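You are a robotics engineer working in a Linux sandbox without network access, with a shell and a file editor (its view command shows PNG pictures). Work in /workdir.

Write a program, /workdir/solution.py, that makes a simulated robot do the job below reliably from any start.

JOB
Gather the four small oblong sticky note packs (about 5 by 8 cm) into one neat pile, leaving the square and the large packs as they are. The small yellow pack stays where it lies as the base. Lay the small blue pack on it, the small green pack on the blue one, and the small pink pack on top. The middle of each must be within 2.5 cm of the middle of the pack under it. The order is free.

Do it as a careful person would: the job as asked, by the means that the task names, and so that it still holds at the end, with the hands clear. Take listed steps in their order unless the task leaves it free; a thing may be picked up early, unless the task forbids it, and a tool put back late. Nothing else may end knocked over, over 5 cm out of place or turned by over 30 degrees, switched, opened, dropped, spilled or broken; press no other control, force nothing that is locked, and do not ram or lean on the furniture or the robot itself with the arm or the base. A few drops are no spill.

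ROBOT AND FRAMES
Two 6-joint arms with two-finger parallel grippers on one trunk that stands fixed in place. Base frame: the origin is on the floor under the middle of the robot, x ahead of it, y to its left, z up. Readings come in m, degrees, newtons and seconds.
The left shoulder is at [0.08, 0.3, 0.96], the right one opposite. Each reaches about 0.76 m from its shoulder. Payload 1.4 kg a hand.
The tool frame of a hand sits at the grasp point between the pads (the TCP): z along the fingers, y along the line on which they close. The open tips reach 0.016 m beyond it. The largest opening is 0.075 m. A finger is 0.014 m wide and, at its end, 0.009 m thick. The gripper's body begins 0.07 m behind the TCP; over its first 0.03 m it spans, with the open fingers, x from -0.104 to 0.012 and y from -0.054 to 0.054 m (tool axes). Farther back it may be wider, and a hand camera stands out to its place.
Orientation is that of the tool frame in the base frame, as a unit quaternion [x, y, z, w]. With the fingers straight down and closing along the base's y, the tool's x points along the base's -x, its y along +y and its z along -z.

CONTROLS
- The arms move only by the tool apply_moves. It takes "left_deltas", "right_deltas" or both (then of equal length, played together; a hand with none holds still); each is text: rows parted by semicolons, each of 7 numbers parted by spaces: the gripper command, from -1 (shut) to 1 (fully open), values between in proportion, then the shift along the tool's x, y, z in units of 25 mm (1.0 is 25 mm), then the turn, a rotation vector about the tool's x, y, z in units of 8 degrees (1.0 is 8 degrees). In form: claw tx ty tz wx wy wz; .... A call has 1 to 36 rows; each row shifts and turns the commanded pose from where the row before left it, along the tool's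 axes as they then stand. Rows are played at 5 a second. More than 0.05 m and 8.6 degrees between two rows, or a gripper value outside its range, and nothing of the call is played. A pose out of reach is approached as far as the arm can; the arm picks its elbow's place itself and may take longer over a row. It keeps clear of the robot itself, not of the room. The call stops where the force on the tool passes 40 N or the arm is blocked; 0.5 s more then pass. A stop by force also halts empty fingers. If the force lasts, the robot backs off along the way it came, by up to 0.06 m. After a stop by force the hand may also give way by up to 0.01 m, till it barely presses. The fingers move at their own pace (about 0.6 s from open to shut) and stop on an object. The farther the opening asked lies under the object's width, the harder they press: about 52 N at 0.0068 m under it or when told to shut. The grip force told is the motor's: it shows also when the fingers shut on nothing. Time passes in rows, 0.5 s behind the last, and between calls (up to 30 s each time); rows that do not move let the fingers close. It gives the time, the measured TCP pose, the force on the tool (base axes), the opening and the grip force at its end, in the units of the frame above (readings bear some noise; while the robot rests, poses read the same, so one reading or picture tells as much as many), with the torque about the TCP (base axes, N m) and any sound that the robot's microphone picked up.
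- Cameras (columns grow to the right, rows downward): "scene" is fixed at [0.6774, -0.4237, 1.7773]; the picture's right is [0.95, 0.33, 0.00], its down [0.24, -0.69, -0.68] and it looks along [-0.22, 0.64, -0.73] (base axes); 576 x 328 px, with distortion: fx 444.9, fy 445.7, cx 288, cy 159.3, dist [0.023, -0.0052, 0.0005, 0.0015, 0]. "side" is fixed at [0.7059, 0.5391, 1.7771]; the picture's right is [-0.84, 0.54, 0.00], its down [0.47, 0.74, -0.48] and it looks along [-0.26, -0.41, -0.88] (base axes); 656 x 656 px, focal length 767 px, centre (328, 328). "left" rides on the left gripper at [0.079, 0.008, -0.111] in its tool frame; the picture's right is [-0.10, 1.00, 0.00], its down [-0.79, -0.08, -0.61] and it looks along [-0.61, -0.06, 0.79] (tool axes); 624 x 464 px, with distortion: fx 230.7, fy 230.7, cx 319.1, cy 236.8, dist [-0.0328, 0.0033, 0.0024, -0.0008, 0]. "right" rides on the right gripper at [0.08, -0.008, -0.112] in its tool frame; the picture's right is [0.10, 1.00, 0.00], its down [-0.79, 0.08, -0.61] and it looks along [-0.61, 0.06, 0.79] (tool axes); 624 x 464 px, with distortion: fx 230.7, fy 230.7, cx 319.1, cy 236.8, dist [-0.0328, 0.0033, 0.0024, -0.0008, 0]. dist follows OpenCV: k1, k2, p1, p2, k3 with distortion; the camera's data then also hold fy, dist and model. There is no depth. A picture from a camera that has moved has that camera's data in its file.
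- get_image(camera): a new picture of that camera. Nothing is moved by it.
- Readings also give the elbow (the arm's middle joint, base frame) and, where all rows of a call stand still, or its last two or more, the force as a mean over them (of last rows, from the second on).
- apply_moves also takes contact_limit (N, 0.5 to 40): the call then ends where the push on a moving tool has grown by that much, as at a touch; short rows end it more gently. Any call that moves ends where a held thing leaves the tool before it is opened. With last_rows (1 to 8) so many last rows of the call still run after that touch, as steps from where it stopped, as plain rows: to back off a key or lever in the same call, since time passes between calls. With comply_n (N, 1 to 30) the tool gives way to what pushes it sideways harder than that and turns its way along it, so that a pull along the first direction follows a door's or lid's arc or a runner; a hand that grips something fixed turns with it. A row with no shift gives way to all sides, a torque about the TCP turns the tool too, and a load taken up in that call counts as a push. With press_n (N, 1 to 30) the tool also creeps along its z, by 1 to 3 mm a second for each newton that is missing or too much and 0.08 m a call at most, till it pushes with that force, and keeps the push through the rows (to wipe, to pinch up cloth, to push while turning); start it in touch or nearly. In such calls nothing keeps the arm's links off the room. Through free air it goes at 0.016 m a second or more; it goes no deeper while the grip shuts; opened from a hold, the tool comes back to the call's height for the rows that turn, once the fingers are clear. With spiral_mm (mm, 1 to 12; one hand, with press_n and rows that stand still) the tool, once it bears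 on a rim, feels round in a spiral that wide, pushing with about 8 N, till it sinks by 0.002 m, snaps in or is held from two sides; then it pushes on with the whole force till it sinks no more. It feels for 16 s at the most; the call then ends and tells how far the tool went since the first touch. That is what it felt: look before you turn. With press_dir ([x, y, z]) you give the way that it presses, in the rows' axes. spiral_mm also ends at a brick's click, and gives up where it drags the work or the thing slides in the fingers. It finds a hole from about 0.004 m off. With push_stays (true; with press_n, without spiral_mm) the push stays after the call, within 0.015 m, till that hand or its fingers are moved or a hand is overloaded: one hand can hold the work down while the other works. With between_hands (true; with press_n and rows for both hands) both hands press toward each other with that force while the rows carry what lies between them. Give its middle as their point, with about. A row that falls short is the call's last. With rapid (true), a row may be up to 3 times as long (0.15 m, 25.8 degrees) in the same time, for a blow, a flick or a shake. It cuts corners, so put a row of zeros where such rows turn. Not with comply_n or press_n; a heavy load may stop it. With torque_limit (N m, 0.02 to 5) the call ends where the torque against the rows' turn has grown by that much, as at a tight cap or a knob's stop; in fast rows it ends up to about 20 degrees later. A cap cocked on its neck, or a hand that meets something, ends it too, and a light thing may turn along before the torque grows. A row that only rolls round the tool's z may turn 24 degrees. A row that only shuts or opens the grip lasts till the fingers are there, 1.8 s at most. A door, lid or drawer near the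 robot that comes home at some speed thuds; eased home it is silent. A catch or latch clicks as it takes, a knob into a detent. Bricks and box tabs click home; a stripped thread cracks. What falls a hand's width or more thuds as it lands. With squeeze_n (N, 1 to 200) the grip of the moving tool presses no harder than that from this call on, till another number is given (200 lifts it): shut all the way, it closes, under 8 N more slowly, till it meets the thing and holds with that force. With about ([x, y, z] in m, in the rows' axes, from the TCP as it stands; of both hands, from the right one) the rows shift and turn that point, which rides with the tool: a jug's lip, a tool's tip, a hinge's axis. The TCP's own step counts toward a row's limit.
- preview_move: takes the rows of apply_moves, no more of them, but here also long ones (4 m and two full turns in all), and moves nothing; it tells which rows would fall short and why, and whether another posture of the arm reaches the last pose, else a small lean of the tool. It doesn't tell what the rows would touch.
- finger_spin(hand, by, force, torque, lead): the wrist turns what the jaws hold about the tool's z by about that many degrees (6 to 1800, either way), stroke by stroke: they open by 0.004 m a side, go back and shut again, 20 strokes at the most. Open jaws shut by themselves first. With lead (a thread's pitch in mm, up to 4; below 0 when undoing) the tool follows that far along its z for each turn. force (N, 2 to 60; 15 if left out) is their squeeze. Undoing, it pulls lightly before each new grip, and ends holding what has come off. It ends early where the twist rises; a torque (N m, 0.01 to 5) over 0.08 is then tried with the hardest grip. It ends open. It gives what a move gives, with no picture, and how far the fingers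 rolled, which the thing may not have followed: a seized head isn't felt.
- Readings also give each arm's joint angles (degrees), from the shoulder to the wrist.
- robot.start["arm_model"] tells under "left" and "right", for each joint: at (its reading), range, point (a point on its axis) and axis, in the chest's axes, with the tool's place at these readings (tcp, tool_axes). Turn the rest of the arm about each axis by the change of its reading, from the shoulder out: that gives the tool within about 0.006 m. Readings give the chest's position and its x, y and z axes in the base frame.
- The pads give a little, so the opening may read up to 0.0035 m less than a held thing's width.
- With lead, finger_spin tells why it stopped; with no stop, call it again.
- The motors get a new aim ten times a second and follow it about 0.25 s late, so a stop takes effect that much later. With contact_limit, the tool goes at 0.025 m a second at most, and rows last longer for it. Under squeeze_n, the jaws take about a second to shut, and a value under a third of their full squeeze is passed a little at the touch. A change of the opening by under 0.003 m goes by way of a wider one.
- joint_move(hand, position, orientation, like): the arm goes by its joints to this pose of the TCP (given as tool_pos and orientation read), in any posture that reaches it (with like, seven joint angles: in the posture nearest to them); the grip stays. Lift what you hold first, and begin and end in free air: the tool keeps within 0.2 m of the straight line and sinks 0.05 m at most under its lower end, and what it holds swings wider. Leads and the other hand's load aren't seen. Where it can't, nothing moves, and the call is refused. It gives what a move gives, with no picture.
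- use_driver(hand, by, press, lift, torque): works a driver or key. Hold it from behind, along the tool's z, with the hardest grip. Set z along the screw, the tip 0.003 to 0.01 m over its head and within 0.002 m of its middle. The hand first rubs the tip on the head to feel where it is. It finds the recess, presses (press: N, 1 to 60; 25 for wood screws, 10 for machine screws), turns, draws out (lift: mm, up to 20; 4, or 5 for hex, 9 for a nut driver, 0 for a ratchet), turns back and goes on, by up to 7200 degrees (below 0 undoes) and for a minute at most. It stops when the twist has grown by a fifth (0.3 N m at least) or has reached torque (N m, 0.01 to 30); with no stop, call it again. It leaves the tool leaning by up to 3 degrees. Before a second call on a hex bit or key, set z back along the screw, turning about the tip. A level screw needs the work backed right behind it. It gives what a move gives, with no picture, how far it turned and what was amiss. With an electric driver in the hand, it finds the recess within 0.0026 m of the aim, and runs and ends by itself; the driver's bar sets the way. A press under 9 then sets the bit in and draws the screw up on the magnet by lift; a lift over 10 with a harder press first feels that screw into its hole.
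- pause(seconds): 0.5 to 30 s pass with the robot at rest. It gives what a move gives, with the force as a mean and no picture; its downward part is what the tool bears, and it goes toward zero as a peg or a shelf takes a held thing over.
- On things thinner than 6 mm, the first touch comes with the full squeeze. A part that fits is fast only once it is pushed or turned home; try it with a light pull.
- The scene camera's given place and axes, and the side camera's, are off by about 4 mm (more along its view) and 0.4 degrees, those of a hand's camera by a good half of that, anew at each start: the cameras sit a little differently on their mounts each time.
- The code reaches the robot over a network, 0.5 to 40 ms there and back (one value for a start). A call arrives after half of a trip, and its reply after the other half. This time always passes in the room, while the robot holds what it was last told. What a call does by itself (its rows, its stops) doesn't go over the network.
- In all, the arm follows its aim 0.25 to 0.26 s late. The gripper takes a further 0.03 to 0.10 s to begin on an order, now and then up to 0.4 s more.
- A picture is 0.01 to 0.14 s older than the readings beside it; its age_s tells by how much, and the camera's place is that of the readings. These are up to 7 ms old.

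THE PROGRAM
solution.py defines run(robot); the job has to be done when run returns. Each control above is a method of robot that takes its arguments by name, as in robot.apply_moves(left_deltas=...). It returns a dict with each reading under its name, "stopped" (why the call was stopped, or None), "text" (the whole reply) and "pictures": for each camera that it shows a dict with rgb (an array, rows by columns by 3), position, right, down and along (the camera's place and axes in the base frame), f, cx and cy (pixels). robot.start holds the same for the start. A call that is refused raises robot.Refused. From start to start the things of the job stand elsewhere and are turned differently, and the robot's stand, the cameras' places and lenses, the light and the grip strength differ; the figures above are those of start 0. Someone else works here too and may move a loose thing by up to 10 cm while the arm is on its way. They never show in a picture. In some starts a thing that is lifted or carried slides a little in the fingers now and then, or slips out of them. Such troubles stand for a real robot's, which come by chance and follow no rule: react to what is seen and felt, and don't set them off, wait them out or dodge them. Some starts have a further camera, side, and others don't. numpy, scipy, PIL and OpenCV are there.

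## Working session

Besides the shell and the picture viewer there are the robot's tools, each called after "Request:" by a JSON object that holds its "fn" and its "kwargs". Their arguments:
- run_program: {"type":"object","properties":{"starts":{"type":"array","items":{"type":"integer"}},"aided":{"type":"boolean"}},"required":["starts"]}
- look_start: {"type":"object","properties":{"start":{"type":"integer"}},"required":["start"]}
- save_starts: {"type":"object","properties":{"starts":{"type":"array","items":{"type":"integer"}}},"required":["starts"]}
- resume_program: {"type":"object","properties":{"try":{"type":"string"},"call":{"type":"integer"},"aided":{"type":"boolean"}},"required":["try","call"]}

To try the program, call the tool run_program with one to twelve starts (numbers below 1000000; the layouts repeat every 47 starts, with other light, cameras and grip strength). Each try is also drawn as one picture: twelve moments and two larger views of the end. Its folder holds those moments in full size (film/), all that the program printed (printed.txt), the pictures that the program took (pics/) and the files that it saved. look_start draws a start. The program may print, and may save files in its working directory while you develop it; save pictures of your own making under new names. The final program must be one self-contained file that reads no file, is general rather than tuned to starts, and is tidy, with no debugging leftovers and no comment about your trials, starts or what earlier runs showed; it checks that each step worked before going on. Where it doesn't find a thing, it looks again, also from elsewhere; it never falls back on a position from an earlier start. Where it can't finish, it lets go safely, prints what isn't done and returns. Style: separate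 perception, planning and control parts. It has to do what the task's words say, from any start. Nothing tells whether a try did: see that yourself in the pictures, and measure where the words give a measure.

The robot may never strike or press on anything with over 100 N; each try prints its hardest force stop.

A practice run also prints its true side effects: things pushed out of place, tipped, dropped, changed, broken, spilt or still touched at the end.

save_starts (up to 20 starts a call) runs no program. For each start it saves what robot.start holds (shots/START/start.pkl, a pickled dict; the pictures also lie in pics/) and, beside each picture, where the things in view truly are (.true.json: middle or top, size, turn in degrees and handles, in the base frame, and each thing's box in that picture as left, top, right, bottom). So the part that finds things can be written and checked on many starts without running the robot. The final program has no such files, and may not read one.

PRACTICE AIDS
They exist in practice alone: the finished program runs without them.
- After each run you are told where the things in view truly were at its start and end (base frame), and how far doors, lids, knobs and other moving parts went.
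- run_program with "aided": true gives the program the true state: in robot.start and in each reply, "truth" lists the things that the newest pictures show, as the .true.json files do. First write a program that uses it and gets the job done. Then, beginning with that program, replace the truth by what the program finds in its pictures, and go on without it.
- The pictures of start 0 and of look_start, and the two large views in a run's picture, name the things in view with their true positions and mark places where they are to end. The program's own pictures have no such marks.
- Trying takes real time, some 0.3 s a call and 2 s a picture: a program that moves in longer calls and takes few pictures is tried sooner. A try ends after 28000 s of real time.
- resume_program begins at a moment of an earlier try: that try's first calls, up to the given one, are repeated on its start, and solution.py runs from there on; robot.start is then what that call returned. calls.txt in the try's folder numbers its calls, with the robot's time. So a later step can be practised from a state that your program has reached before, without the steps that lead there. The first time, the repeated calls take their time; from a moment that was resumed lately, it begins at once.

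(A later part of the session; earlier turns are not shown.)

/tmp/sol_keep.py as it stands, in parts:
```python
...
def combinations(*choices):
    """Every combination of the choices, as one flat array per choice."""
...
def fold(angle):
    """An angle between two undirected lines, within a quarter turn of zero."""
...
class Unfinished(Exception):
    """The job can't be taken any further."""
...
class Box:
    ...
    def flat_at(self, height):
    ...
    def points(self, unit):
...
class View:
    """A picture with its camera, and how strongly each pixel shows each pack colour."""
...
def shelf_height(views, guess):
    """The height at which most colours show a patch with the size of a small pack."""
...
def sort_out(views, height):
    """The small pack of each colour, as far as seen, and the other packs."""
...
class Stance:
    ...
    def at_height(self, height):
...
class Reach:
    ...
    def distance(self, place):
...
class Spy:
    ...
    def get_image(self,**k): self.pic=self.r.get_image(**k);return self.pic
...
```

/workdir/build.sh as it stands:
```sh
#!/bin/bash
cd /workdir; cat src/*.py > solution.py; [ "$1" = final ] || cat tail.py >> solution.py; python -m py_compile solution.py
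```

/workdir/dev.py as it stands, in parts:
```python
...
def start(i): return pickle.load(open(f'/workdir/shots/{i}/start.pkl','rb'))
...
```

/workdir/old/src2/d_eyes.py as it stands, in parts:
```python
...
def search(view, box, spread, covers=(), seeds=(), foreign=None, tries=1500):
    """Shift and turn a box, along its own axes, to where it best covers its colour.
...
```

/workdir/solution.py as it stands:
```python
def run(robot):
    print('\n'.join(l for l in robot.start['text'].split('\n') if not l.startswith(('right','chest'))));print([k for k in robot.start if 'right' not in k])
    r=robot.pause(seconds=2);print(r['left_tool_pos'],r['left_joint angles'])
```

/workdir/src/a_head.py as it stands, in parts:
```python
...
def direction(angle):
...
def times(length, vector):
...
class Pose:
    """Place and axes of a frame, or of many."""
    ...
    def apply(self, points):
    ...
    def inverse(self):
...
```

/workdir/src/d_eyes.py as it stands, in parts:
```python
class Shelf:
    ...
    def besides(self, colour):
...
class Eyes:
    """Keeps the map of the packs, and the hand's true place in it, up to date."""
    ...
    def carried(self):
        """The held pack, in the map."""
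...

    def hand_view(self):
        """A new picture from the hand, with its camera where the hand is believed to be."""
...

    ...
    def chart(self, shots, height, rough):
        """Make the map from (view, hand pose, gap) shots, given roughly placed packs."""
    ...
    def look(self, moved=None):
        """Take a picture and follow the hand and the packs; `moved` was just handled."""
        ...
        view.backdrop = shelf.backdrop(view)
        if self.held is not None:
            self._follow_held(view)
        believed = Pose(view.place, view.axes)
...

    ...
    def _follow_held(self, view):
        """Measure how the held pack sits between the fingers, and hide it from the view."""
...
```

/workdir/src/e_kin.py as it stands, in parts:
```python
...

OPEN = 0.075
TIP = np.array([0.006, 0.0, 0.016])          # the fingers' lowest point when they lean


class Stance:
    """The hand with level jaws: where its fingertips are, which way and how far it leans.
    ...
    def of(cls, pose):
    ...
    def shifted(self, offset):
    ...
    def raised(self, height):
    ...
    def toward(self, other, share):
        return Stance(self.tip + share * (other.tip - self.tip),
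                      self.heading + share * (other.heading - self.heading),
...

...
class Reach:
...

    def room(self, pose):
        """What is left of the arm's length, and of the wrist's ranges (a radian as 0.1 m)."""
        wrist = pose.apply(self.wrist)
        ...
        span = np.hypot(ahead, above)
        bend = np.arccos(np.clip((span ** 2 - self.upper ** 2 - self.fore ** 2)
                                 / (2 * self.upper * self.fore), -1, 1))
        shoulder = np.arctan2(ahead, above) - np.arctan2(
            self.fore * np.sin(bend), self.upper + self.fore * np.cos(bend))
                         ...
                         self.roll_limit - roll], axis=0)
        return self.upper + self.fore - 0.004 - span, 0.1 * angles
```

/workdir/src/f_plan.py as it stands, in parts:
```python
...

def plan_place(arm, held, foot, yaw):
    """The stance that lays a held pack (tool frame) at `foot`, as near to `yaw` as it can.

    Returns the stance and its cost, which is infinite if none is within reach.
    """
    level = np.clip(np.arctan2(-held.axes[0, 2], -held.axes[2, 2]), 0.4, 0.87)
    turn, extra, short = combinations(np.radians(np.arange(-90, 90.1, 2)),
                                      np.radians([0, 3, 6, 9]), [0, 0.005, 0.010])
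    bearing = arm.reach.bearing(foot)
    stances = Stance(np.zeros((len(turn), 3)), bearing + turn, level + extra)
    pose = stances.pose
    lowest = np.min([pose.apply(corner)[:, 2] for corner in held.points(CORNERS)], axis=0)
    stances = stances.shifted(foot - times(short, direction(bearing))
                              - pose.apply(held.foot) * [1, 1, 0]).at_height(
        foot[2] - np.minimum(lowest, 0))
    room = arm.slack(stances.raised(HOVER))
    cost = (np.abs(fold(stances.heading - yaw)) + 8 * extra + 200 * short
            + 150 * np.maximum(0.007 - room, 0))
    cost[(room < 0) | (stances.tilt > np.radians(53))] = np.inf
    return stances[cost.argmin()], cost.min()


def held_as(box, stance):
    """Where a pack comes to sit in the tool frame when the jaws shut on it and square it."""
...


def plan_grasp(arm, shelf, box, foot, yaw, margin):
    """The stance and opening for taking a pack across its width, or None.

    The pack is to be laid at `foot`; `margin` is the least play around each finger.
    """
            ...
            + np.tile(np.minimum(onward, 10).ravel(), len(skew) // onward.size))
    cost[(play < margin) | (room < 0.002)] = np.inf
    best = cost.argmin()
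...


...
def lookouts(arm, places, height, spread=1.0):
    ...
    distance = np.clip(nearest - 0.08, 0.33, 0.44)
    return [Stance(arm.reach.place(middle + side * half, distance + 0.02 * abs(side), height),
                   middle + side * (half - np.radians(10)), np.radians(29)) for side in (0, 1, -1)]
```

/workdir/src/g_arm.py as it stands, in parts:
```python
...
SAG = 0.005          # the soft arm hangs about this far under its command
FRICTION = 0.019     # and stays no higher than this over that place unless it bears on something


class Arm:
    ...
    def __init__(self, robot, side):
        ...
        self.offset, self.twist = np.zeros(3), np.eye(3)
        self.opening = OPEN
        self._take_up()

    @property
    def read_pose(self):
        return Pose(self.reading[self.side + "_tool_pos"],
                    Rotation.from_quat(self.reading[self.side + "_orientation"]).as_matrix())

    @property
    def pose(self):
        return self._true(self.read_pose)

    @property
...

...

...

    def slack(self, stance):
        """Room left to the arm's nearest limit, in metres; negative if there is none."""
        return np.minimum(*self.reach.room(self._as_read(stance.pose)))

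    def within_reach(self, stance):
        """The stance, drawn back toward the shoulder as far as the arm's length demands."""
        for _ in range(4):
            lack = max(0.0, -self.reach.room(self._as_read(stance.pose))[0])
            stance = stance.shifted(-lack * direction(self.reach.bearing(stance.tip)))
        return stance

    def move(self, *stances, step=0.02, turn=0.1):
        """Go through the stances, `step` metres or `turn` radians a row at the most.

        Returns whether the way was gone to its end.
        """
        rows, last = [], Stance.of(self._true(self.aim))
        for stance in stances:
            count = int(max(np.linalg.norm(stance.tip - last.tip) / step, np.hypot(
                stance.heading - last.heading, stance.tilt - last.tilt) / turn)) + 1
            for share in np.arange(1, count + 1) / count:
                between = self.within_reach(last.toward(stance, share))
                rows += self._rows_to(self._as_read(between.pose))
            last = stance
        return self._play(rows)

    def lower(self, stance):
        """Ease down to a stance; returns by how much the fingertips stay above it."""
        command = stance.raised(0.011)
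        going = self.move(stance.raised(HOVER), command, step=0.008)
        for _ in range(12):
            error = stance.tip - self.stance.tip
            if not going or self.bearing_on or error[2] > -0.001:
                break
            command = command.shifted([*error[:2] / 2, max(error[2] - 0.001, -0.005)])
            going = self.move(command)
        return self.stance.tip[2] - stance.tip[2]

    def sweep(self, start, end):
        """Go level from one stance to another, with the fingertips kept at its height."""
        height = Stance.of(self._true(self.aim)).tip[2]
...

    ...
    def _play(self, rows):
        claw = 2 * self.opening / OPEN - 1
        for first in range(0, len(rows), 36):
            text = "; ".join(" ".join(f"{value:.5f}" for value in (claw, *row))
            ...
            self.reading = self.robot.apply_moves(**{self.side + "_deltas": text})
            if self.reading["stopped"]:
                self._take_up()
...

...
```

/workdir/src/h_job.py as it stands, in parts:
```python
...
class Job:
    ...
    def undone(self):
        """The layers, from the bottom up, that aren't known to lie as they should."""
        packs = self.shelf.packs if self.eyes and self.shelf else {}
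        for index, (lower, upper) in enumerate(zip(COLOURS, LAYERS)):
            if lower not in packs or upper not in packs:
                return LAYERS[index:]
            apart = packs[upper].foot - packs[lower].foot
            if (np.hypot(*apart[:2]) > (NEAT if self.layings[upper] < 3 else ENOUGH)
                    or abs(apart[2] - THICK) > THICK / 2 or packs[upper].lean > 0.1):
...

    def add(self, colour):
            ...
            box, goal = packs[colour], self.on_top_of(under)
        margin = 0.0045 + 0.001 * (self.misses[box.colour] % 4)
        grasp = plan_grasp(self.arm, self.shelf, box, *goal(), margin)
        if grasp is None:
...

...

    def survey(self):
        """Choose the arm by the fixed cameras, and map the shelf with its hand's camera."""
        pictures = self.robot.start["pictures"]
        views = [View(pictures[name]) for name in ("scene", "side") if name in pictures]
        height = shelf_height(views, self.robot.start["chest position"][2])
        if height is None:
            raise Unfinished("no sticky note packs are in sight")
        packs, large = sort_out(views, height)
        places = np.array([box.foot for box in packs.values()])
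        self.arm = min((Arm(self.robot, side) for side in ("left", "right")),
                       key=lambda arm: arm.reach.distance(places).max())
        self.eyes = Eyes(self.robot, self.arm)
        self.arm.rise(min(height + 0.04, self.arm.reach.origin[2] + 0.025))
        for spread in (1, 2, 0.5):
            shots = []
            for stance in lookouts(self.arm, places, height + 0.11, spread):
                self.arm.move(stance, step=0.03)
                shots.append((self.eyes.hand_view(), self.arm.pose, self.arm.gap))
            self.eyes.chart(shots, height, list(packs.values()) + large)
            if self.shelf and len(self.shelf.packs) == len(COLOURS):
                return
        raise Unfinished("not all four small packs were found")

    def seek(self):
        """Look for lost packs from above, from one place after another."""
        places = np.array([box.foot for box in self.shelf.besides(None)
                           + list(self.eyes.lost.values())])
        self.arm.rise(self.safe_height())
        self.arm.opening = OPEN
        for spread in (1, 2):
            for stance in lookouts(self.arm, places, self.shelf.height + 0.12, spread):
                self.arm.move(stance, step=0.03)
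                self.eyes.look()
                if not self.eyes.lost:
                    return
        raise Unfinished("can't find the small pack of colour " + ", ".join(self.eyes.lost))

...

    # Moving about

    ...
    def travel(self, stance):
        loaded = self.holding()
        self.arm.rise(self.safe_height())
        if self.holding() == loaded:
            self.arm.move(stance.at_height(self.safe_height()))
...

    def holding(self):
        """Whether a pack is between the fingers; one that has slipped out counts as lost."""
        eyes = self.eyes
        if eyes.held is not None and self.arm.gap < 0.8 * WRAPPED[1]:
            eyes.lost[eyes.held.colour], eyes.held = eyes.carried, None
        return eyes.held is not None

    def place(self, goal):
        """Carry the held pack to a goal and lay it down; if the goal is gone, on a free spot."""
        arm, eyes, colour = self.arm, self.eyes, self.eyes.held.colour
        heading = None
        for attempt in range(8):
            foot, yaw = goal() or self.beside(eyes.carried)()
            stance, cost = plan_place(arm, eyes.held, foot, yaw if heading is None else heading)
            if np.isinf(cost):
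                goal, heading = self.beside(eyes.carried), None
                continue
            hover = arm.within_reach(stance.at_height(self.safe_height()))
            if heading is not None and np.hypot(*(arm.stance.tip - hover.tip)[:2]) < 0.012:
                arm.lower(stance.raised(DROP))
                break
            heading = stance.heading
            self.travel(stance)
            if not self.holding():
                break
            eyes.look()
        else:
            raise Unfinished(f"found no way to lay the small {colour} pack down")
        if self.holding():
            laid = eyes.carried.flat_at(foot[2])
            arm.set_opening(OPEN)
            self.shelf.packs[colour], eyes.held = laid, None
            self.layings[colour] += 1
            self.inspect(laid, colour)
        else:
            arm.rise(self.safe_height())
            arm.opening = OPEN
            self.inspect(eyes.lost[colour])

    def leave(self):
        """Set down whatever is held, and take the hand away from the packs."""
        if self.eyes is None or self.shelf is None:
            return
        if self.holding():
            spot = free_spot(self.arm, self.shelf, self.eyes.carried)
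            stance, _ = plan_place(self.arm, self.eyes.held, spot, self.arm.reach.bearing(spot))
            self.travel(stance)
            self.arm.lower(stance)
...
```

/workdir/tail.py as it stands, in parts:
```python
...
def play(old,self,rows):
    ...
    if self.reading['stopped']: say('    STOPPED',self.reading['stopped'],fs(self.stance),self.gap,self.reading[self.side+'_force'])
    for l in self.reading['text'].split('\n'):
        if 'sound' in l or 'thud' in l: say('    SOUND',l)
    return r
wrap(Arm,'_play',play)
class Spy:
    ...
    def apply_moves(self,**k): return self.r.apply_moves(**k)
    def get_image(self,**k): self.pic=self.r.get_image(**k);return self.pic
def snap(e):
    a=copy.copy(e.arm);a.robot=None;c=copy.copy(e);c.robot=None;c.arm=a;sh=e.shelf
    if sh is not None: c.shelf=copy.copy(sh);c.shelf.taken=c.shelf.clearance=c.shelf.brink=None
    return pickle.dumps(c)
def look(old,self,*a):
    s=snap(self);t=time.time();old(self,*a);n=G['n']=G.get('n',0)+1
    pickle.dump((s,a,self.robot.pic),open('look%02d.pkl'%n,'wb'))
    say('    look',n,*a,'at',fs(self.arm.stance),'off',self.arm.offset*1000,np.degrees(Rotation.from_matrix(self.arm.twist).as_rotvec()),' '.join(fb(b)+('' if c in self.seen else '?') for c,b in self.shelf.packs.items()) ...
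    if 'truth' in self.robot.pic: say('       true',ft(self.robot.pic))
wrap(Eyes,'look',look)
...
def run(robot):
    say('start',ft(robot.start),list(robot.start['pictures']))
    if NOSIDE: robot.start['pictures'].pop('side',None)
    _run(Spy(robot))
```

```bash
cd /workdir; cp -r src old/src3; python - <<'EOF'
import re
def sub(f,a,b):
    s=open(f).read();assert s.count(a)==1,(f,a,s.count(a));open(f,'w').write(s.replace(a,b))
sub('src/e_kin.py','''        return Stance(self.tip + share * (other.tip - self.tip),''','''        return Stance(self.tip + times(share, other.tip - self.tip),''')
sub('src/e_kin.py','''    def room(self, pose):
''','''    def stretch(self, pose):
        """How much the elbow must swing for a move outward: 1 if square, more if straighter."""
        span = self.upper + self.fore - SPARE - self.room(pose)[0]
        return 1 / np.hypot(np.sin(self._bend(span)), 0.15)

    def _bend(self, span):
        return np.arccos(np.clip((span ** 2 - self.upper ** 2 - self.fore ** 2)
                                 / (2 * self.upper * self.fore), -1, 1))

    def room(self, pose):
''')
sub('src/e_kin.py','''        bend = np.arccos(np.clip((span ** 2 - self.upper ** 2 - self.fore ** 2)
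                                 / (2 * self.upper * self.fore), -1, 1))
        shoulder''','''        bend = self._bend(span)
        shoulder''')
sub('src/e_kin.py','self.upper + self.fore - 0.004 - span','self.upper + self.fore - SPARE - span')
sub('src/e_kin.py','''OPEN = 0.075
''','''OPEN = 0.075
SPARE = 0.004                                # of the arm's length is never used
''')
s=open('src/g_arm.py').read()
a=s.index('    def slack(self');b=s.index('    def sweep(')
s=s[:a]+'''    def slack(self, stance):
        """Room left to the arm's nearest limit, in metres; negative if there is none."""
        pose = stance.pose
        read = self._as_read(pose)
        return np.min([*self.reach.room(read), *self.reach.room(Pose(read.place, pose.axes))], axis=0)

    def within_reach(self, stance, spare=0.0):
        """The stance, drawn back toward the shoulder as far as the arm's length demands."""
        for _ in range(4):
            lack = np.maximum(spare - self.reach.room(self._as_read(stance.pose))[0], 0)
            stance = stance.shifted(-times(lack, direction(self.reach.bearing(stance.tip))))
        return stance

    def move(self, *stances, step=0.02, turn=0.1):
        """Go through the stances, `step` metres or `turn` radians a row at the most.

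        A hand strays from its reading while a nearly straight elbow swings, so rows are
        shorter there. Returns whether the way was gone to its end.
        """
        rows, last = [], Stance.of(self._true(self.aim))
        for stance in stances:
            way = self.within_reach(last.toward(stance, np.linspace(0, 1, 400)))
            stretch = self.reach.stretch(self._as_read(way.pose))
            pace = np.maximum(np.linalg.norm(np.diff(way.tip, axis=0), axis=1) / step,
                              np.hypot(np.diff(way.heading), np.diff(way.tilt)) / turn)
            effort = np.cumsum(pace * np.maximum(stretch[1:] / 2, 1)
                               + np.abs(np.diff(stretch)) / STRETCHING + 1e-9)
            marks = np.linspace(0, effort[-1], int(effort[-1]) + 2)[1:]
            for index in np.searchsorted(effort, marks):
                rows += self._rows_to(self._as_read(way[index + 1].pose))
            last = stance
        return self._play(rows)

    def lower(self, stance):
        """Ease down to a stance; returns by how much the fingertips stay above it."""
        command = stance.raised(0.011)
        going = self.move(stance.raised(HOVER), command, step=0.008)
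        self.lag_in_touch = max(FRICTION, self.lag + 0.011)
        for _ in range(12):
            error = stance.tip - self.stance.tip
            if not going or self.bearing_on or error[2] > -0.001:
                break
            command = command.shifted([*error[:2] / 2, max(error[2] - 0.001, -0.005)])
            going = self.move(command)
        return self.stance.tip[2] - stance.tip[2]

'''+s[b:]
s=s.replace('''    @property
    def bearing_on(self):
        return self.read_pose.place[2] - self.aim.place[2] > FRICTION
''','''    @property
    def lag(self):
        """How far the tool stays above its aim."""
        return self.read_pose.place[2] - self.aim.place[2]

    @property
    def bearing_on(self):
        return self.lag > self.lag_in_touch
''').replace('''        self.opening = OPEN
        self._take_up()''','''        self.opening, self.lag_in_touch = OPEN, FRICTION
        self._take_up()''').replace('''            if self.reading["stopped"]:''','''            if self.reading["stopped"] or "out of reach" in self.reading["text"]:''').replace('''unless it bears on something
''','''unless it bears on something
STRETCHING = 0.07    # the most by which the elbow's stretch changes in a row
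''')
open('src/g_arm.py','w').write(s)
EOF
python - <<'EOF'
import pickle,numpy as np
s=pickle.load(open('/workdir/shots/22/start.pkl','rb'));print(s['arm_model']['left']['range'],s['arm_model']['left']['at'])
print({tuple(np.round(pickle.load(open(f'/workdir/shots/{i}/start.pkl','rb'))['chest position'],2)) for i in range(47)})
EOF
cat src/a_head.py src/e_kin.py src/g_arm.py > solution.py; cat >> solution.py <<'EOF'
HOVER=0.016
import time
np.set_printoptions(suppress=True,precision=1,linewidth=200)
def blue(r):
    b=[t for t in r.get('truth',[]) if t['name'].startswith('small st') and tuple(t['size'][:2])==(.079,.054)]
    return b[0]
def run(robot):
    global STRETCHING
    arm=Arm(robot,'left');arm.opening=0.0
    arm.reading=robot.pause(seconds=1.5);arm._take_up()
    b=blue(robot.get_image(camera='left'));rel=arm.read_pose.inverse().apply(np.array(b['centre']))
    s0=arm.stance;z=s0.tip[2]+0.025
    def show(tag):
        b=blue(robot.get_image(camera='left'));e0=(np.array(b['centre'])-arm.read_pose.apply(rel))*1000;q=np.array(arm.reading['left_joint angles'])[[1,3,4]]
        short=[l[l.find('(')-1:] for l in arm.reading['text'].split('\n') if 'reach' in l]
        arm.reading=robot.pause(seconds=1.5)
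        b=blue(robot.get_image(camera='left'));e1=(np.array(b['centre'])-arm.read_pose.apply(rel))*1000
        print(tag,'sl %.0f'%(1000*arm.reach.room(arm.aim)[0]),'q4',arm.reading['left_joint angles'][3],'transient',(e0-e1).round(),'static',e1.round(),*short)
    for STRETCHING in (0.4,0.2,0.1):
      for d,h in ((0.52,0),(0.59,0),(0.52,0),(0.62,0),(0.52,0),(0.62,0),(0.62,0.7)):
        t=arm.reading['time_s'];arm.move(Stance(arm.reach.place(np.array(0.0),d,z),h,np.radians(47)));show('%.2f %.3f %.1fs'%(STRETCHING,d,arm.reading['time_s']-t))
EOF
```

```text
[[-148.0, 173.0], [-88.0, 118.0], [0.0, 0.0], [2.0, 175.0], [-88.0, 88.0], [2.0, 178.0], [-118.0, 118.0]] [0.33, 26.72, 0.0, 93.16, 59.64, 90.26, -0.24]
{(np.float64(0.0), np.float64(-0.0), np.float64(0.96))}
```

Request:
{"fn": "resume_program", "kwargs": {"try": "015_start22", "call": 34, "aided": true}}

```text
start 22: the program ran to its end; ended at 189 s after 86 calls; force stops 0; side effects: notes blue m1 is still touched; picture: runs/022_start22/film.png
truly, at the start (base frame, m): small sticky note pack middle [0.598, 0.184, 0.925], turned 74.0 degrees; small sticky note pack middle [0.692, 0.332, 0.925], turned -82.0 degrees; small sticky note pack middle [0.6, 0.076, 0.925], turned -139.0 degrees; small sticky note pack middle [0.578, 0.344, 0.925], turned -89.0 degrees; bottle cap middle [0.595, 0.315, 0.826], turned -87.0 degrees; bottle cap middle [0.595, 0.251, 0.826], turned -91.0 degrees; bottle cap middle [0.595, 0.188, 0.826], turned -89.0 degrees; face mask pouch middle [0.636, -0.238, 1.003], turned -94.0 degrees; rice wine bottle middle [0.595, 0.315, 0.731], turned -87.0 degrees; face mask pouch middle [0.643, -0.346, 1.001], turned -98.0 degrees; rice wine bottle middle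 [0.595, 0.251, 0.731], turned -91.0 degrees; bottle cap middle [0.595, 0.124, 0.826], turned -94.0 degrees; bottle cap middle [0.647, 0.208, 0.826], turned -90.0 degrees; rice wine bottle middle [0.595, 0.188, 0.731], turned -89.0 degrees; lid middle [0.61, 0.435, 0.722], turned -100.0 degrees; bottle cap middle [0.647, 0.143, 0.826], turned -86.0 degrees
truly, at the end (base frame, m): small sticky note pack middle [0.63, 0.311, 0.981], turned 40.0 degrees; small sticky note pack middle [0.692, 0.332, 0.925], turned -82.0 degrees; small sticky note pack middle [0.6, 0.076, 0.925], turned -139.0 degrees; small sticky note pack middle [0.578, 0.344, 0.925], turned -89.0 degrees; bottle cap middle [0.595, 0.315, 0.826], turned -87.0 degrees; bottle cap middle [0.595, 0.251, 0.826], turned -91.0 degrees; large sticky note pack middle [0.787, 0.344, 0.925], turned -84.0 degrees; bottle cap middle [0.647, 0.208, 0.826], turned -90.0 degrees; large sticky note pack middle [0.793, 0.229, 0.935], turned -90.0 degrees; large sticky note pack middle [0.788, 0.222, 0.925], turned -85.0 degrees; extra large sticky note pack middle [0.635, 0.486, 0.925], turned -73.0 degrees; bottle cap middle [0.595, 0.188, 0.826], turned -89.0 degrees; large sticky note pack middle [0.627, 0.51, 0.935], turned -82.0 degrees; bottle cap middle [0.647, 0.143, 0.826], turned -86.0 degrees; bottle cap middle [0.595, 0.124, 0.826], turned -94.0 degrees; square sticky note pack middle [0.741, 0.5, 0.925], turned -105.0 degrees
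0.40 0.520 3.8s sl 68 q4 73.5 transient [-1. -1.  0.] static [-1. -5. -5.]
0.40 0.590 2.0s sl 9 q4 36.5 transient [-1.  0.  1.] static [-2. -6. -5.]
0.40 0.520 1.9s sl 68 q4 72.4 transient [ 0.  0. -0.] static [-2. -6. -4.]
0.40 0.620 2.8s sl -0 q4 20.5 transient [ -9.   0. -39.] static [-12.  -6. -10.]
0.40 0.520 2.8s sl 68 q4 72.3 transient [18. -0. 44.] static [-1. -5. -5.]
0.40 0.620 2.8s sl -0 q4 22.9 transient [-12.   0. -44.] static [-11.  -5. -11.]
0.40 0.620 3.2s sl -0 q4 22.1 transient [ -3.   0. -10.] static [-8.  1. -8.]
0.20 0.520 4.4s sl 68 q4 72.9 transient [ 1.  0. -0.] static [-2. -6. -5.]
0.20 0.590 2.4s sl 9 q4 36.3 transient [ 0. -1.  0.] static [-2. -5. -6.]
0.20 0.520 2.4s sl 68 q4 73.1 transient [-0. -1. -1.] static [-1. -5. -6.]
0.20 0.620 3.8s sl -0 q4 23.1 transient [ -5.   0. -19.] static [-11.  -6. -11.]
0.20 0.520 3.8s sl 68 q4 72.5 transient [4. 0. 9.] static [-2. -5. -7.]
0.20 0.620 3.9s sl -0 q4 22.6 transient [ -4.  -0. -12.] static [-11.  -5. -13.]
0.20 0.620 3.2s sl -0 q4 22.3 transient [ 0. -0. -0.] static [ -9.   0. -11.]
0.10 0.520 6.8s sl 68 q4 72.8 transient [0. 0. 0.] static [-2. -6. -9.]
0.10 0.590 3.6s sl 9 q4 35.3 transient [0. 0. 0.] static [ -3.  -5. -11.]
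0.10 0.520 3.7s sl 68 q4 72.8 transient [-0. -0. -1.] static [ -3.  -5. -10.]
0.10 0.620 6.2s sl -0 q4 22.5 transient [-0. -0. -0.] static [-11.  -5. -16.]
0.10 0.520 6.3s sl 68 q4 73.0 transient [ 0. -0. -0.] static [ -2.  -6. -10.]
0.10 0.620 6.2s sl -0 q4 22.9 transient [ 0.  0. -0.] static [-12.  -5. -16.]
0.10 0.620 3.2s sl -0 q4 21.5 transient [ 0. -0. -0.] static [ -9.   0. -14.]
```

```bash
cd /workdir; python - <<'EOF'
def sub(f,a,b):
    s=open(f).read();assert s.count(a)==1,(f,a,s.count(a));open(f,'w').write(s.replace(a,b))
# arm: falling short re-bases the command
sub('src/g_arm.py','''        claw = 2 * self.opening / OPEN - 1
''','''        claw, short = 2 * self.opening / OPEN - 1, False
''')
sub('src/g_arm.py','''            if self.reading["stopped"] or "out of reach" in self.reading["text"]:
                self._take_up()
                return False
        return True
''','''            short |= "out of reach" in self.reading["text"]
            if self.reading["stopped"]:
                break
        if short or self.reading["stopped"]:
            self._take_up()
        return not self.reading["stopped"]
''')
sub('src/g_arm.py','Returns whether the way was gone to its end.','Returns False if the arm was stopped.')
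# planning
s=open('src/f_plan.py').read()
a=s.index('def plan_place');b=s.index('def held_as')
s=s[:a]+'''def plan_place(arm, held, foot, yaw):
    """The stance that lays a held pack (tool frame) at `foot`, as near to `yaw` as it can.

    Returns the stance and its cost.
    """
    level = np.clip(np.arctan2(-held.axes[0, 2], -held.axes[2, 2]), 0.4, 0.87)
    turn, extra = combinations(np.radians(np.arange(-90, 90.1, 2)), np.radians([0, 3, 6, 9]))
    stances = Stance(np.zeros((len(turn), 3)), arm.reach.bearing(foot) + turn,
                     np.minimum(level + extra, np.radians(53)))
    pose = stances.pose
    lowest = np.min([pose.apply(corner)[:, 2] for corner in held.points(CORNERS)], axis=0)
    stances = stances.shifted(foot - pose.apply(held.foot) * [1, 1, 0]).at_height(
        foot[2] - np.minimum(lowest, 0))
    room = arm.slack(stances.raised(HOVER))
    cost = (np.abs(fold(stances.heading - yaw)) + 8 * extra
            + 150 * np.maximum(0.007 - room, 0) + 250 * np.maximum(-room, 0))
    return stances[cost.argmin()], cost.min()


'''+s[b:]
open('src/f_plan.py','w').write(s)
sub('src/f_plan.py','def plan_grasp(arm, shelf, box, foot, yaw, margin):','def plan_grasp(arm, shelf, box, foot, yaw, caution):')
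sub('src/f_plan.py','''`margin` is the least play around each finger.''','''`caution` (0 to 3) widens the margins.''')
sub('src/f_plan.py','''(play < margin) | (room < 0.002)]''','''(play < 0.0045 + 0.001 * caution) | (room < 0.002 + 0.002 * caution)]''')
sub('src/f_plan.py','''    return [Stance(arm.reach.place(middle + side * half, distance + 0.02 * abs(side), height),
                   middle + side * (half - np.radians(10)), np.radians(29)) for side in (0, 1, -1)]
''','''    return [arm.within_reach(Stance(
        arm.reach.place(middle + side * half, distance + 0.02 * abs(side), height),
        middle + side * (half - np.radians(10)), np.radians(29)), 0.025) for side in (0, 1, -1)]
''')
# eyes
sub('src/d_eyes.py','''    def hand_view(self):''','''    def holding(self):
        """Whether a pack is between the fingers; one that has slipped out counts as lost."""
        if self.held is not None and self.arm.gap < 0.8 * WRAPPED[1]:
            self.lost[self.held.colour], self.held = self.carried, None
        return self.held is not None

    def hand_view(self):''')
sub('src/d_eyes.py','''        if self.held is not None:
            self._follow_held(view)''','''        if self.holding():
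            self._follow_held(view)''')
# job
s=open('src/h_job.py').read()
a=s.index('    def holding(self)');b=s.index('def run(')
s=s[:a]+'''    def place(self, goal):
        """Carry the held pack to a goal and lay it down there."""
        arm, eyes, colour = self.arm, self.eyes, self.eyes.held.colour
        heading = None
        for attempt in range(6):
            if eyes.lost:
                self.seek()
            if not eyes.holding():
                return
            foot, yaw = goal()
            stance, _ = plan_place(arm, eyes.held, foot, yaw if heading is None else heading)
            hover = arm.within_reach(stance.at_height(self.safe_height()))
            off = np.hypot(*(arm.stance.tip - hover.tip)[:2])
            if heading is not None and off < 0.012 + 0.002 * attempt:
                break
            heading = stance.heading
            self.travel(stance)
            if not eyes.holding():
                return self.inspect(eyes.lost[colour])
            eyes.look()
        else:
            raise Unfinished(f"the small {colour} pack can't be brought to its place")
        arm.lower(stance.raised(DROP))
        if not eyes.holding():
            return self.inspect(eyes.lost[colour])
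        self.inspect(self.let_go(foot[2]), colour)
        self.layings[colour] += 1

    def let_go(self, height):
        """Open the fingers; returns the pack as it should now lie."""
        laid = self.eyes.carried.flat_at(height)
        self.arm.set_opening(OPEN)
        self.shelf.packs[laid.colour], self.eyes.held = laid, None
        return laid

    def leave(self):
        """Set down whatever is held, and take the hand away from the packs."""
        if self.eyes is None or self.shelf is None:
            return
        if self.eyes.holding():
            spot, yaw = self.beside(self.eyes.carried)()
            stance, _ = plan_place(self.arm, self.eyes.held, spot, yaw)
            self.travel(stance)
            self.arm.lower(stance)
            self.let_go(spot[2])
        self.look_out(self.lookouts()[0])


'''+'''def run(robot):
    job = Job(robot)
    try:
        job.work()
        print("The four small packs are piled: yellow, blue, green, pink.")
    except (Unfinished, robot.Refused) as trouble:
        print(f"Not finished ({trouble}). Not on the pile: {', '.join(job.undone()) or 'none'}.")
    finally:
        job.leave()
'''
a=s.index('    def seek(self)');b=s.index('    # Moving about')
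s=s[:a]+'''    def lookouts(self, spread=1):
        places = [box.foot for box in self.shelf.besides(None) + list(self.eyes.lost.values())]
        return lookouts(self.arm, np.array(places), self.shelf.height + 0.12, spread)

    def look_out(self, stance):
        """Go up to a stance with a view; the fingers open unless they hold a pack."""
        self.arm.rise(self.safe_height())
        if not self.eyes.holding():
            self.arm.opening = OPEN
        self.arm.move(self.arm.within_reach(stance, 0.012))

    def seek(self):
        """Look for lost packs from above, from one place after another."""
        for stance in self.lookouts() + self.lookouts(2):
            self.look_out(stance)
            self.eyes.look()
            if not self.eyes.lost:
                return
        raise Unfinished("can't find the small pack of colour " + ", ".join(self.eyes.lost))

    def inspect(self, box, moved=None):
        """Stand back from a pack and look at it."""
        bearing = self.arm.reach.bearing(box.foot)
        stance = Stance(box.foot - 0.045 * direction(bearing), bearing, np.radians(35))
        self.look_out(stance.at_height(self.safe_height() + 0.02))
        self.eyes.look(moved)

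'''+s[b:]
s=s.replace('''        loaded = self.holding()
        self.arm.rise(self.safe_height())
        if self.holding() == loaded:''','''        loaded = self.eyes.holding()
        self.arm.rise(self.safe_height())
        if self.eyes.holding() == loaded:''')
s=s.replace('''        margin = 0.0045 + 0.001 * (self.misses[box.colour] % 4)
        grasp = plan_grasp(self.arm, self.shelf, box, *goal(), margin)''','''        grasp = plan_grasp(self.arm, self.shelf, box, *goal(), self.misses[box.colour] % 4)''')
s=s.replace('''            packs = self.shelf.packs
            if colour not in packs:
                return None
            under = packs[colour]
            inward = packs.get(BASE, under).foot - under.foot
''','''            under = self.shelf.packs[colour]
            inward = self.shelf.packs[BASE].foot - under.foot
''')
a=s.index('    def survey(self)');b=s.index('    def lookouts(self')
s=s[:a]+'''    def survey(self):
        """Find the packs roughly, choose the arm, and map the shelf with its hand's camera."""
        arms = [Arm(self.robot, side) for side in ("left", "right")]
        level = arms[0].reach.origin[2]
        for views in self.glimpses(arms, level):
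            height = shelf_height(views, level)
            packs, large = sort_out(views, height) if height else ({}, [])
            if len(packs) < 2:
                continue
            places = np.array([box.foot for box in packs.values()])
            self.arm = min(arms, key=lambda arm: arm.reach.distance(places).max())
            self.eyes = Eyes(self.robot, self.arm)
            self.arm.rise(min(height + 0.04, level + 0.025))
            for spread in (1, 2):
                shots = []
                for stance in lookouts(self.arm, places, height + 0.11, spread):
                    self.arm.move(stance)
                    shots.append((self.eyes.hand_view(), self.arm.pose, self.arm.gap))
                self.eyes.chart(shots, height, list(packs.values()) + large)
                if self.shelf and len(self.shelf.packs) == len(COLOURS):
                    return
        raise Unfinished("not all four small packs were found")

    def glimpses(self, arms, level):
        """Ever new views to search: from the fixed cameras, then from each raised hand."""
        pictures = self.robot.start["pictures"]
        fixed = [name for name in ("scene", "side") if name in pictures]
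        yield [View(pictures[name]) for name in fixed]
        yield [View(self.robot.get_image(camera=name)["pictures"][name]) for name in fixed]
        for arm in arms:
            arm.rise(level + 0.025)
            inward = -np.sign(arm.reach.origin[1]) * np.radians(12)
            arm.move(Stance(arm.reach.place(inward, 0.38, level + 0.12), inward, np.radians(29)))
            yield [Eyes(self.robot, arm).hand_view()]

'''+s[b:]
open('src/h_job.py','w').write(s)
# hooks
sub('tail.py','''    for l in self.reading['text'].split('\\n'):
        if 'sound' in l''','''    for l in self.reading['text'].split('\\n'):
        if 'out of reach' in l: say('    SHORT',l[l.find(': ')+2:],self.reading[self.side+'_joint angles'])
        if 'sound' in l''')
sub('tail.py','''    def get_image(self,**k): self.pic=self.r.get_image(**k);return self.pic''','''    def get_image(self,**k):
        self.pic=self.r.get_image(**k);watch(self.pic);return self.pic
def watch(r):
    now=[((t['name'],tuple(t['size'])),np.array(t['centre'])) for t in r.get('truth',[]) if 'sticky' in t['name'] and not t['name'].startswith('small st')]
    old=G.setdefault('all',[])
    for k,c in now:
        if not any(k==k2 and np.linalg.norm(c-c2)<0.006 for k2,c2 in old):
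            for k2,c2 in old:
                if k==k2 and np.linalg.norm(c-c2)<0.11 and not any(k==k3 and np.linalg.norm(c3-c2)<0.006 for k3,c3 in now): say('    BIGMOVED',k,c2*1000,c*1000)
            old.append((k,c))''')
sub('tail.py',"    if NOSIDE:","    watch(robot.start)\n    if NOSIDE:")
EOF
./build.sh
cat > sm.py <<'EOF'
# summary of runs with a prefix: sm.py 014
import sys,glob,re,numpy as np
P=r'([bygp])\[(-?\d+) (-?\d+) (-?\d+) y(-?\d+) l(\d+)\]'
for d in sorted(sum((glob.glob(f'/workdir/runs/{a}_*') for a in sys.argv[1:]),[]),key=lambda d:int(d.split('start')[1])):
    L=open(d+'/dbg.txt').read().split('\n');seq='';T={};T0=None;cur=None
    for l in L:
        m=re.match(r'== (\w+) ?(\w?)',l)
        if m:
            seq+=' '+{'survey':'S','seek':'SEEK','inspect':'i','push':'PUSH','pick':'k','place':'pl','leave':'L'}.get(m[1],m[1])+(m[2] if m[1] in('pick','push') else '')
            if m[1] in('pick','push'): nxt=m[2]
        if l.startswith(('     set_opening','     sweep')): cur=nxt
        if l.startswith('    chart'): seq+='c'
        if 'STOPPED' in l: seq+=' SLIP' if 'left the tool' in l else ' STOP'
        if 'SHORT' in l: seq+=' SHORT'
        if 'BIGMOVED' in l: seq+=' BIG'
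        if 'LOST' in l: seq+='?'
        if l.startswith(('start','       true')):
            N={m[0]:np.array(m[1:],float) for m in re.findall(P,l)}
            for c,v in N.items():
                if c in T and c!=cur and np.hypot(*(v-T[c])[:2])>5: seq+=' <%s%.0f>'%(c,np.hypot(*(v-T[c])[:2]))
            T.update(N);T0=T0 or dict(T)
    lag=[float(re.search(r'aim-read \[(.*?)\]',l)[1].split()[2]) for l in L if 'aim-read' in l]
    res=' '.join('%.0f/%.0f'%(np.hypot(*(T[b]-T[a])[:2]),(T[b]-T[a])[2]) for a,b in ('yb','bg','gp'))+' y%.0f'%np.hypot(*(T['y']-T0['y'])[:2]) if len(T)==4 and 'y' in T0 else ''
    print(d.split('/')[-1],'S' if 'side' in L[0] else '-','lag %.0f..%.0f'%(min(lag,default=0),max(lag,default=0)),'|',res,'|',seq)
EOF
python sm.py 015 | cut -c1-200
```

```text
015_start2 S lag -12..8 | 5/10 1/10 4/11 y0 |  Sc kb pl i kg pl i kp pl i i L
015_start4 S lag -14..9 | 8/10 6/10 7/11 y1 |  Sc kb pl i kg pl i kg pl i kp pl i i L
015_start6 S lag -17..11 | 11/10 5/10 6/11 y1 |  Sc kb pl i kg pl i kp pl i i L
015_start7 S lag -13..5 | 3/10 4/10 6/11 y3 |  Sc kb pl i kg pl i PUSHp kp pl <g6> i i L
015_start8 S lag -13..8 | 8/10 1/10 2/11 y0 |  Sc kb pl i kg pl i kp pl SLIP i kp pl i i L
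015_start17 S lag -28..14 | 6/10 8/10 10/11 y7 |  Sc kb pl i PUSHg kg? SEEK kg i kg pl i <b5> <y5> PUSHp? SEEK kp i PUSHp kp pl <b7> i i L
015_start22 S lag -23..16 | 10/10 4/10 4/11 y1 |  Sc PUSHb kb pl?? i kb SEEK kb SEEK kb pl i kg pl i kp pl SLIP i kp pl SLIP i kp pl i i L
015_start28 S lag -22..6 | 8/10 4/10 4/11 y3 |  Sc kb pl i kg pl i kp pl i i L
```

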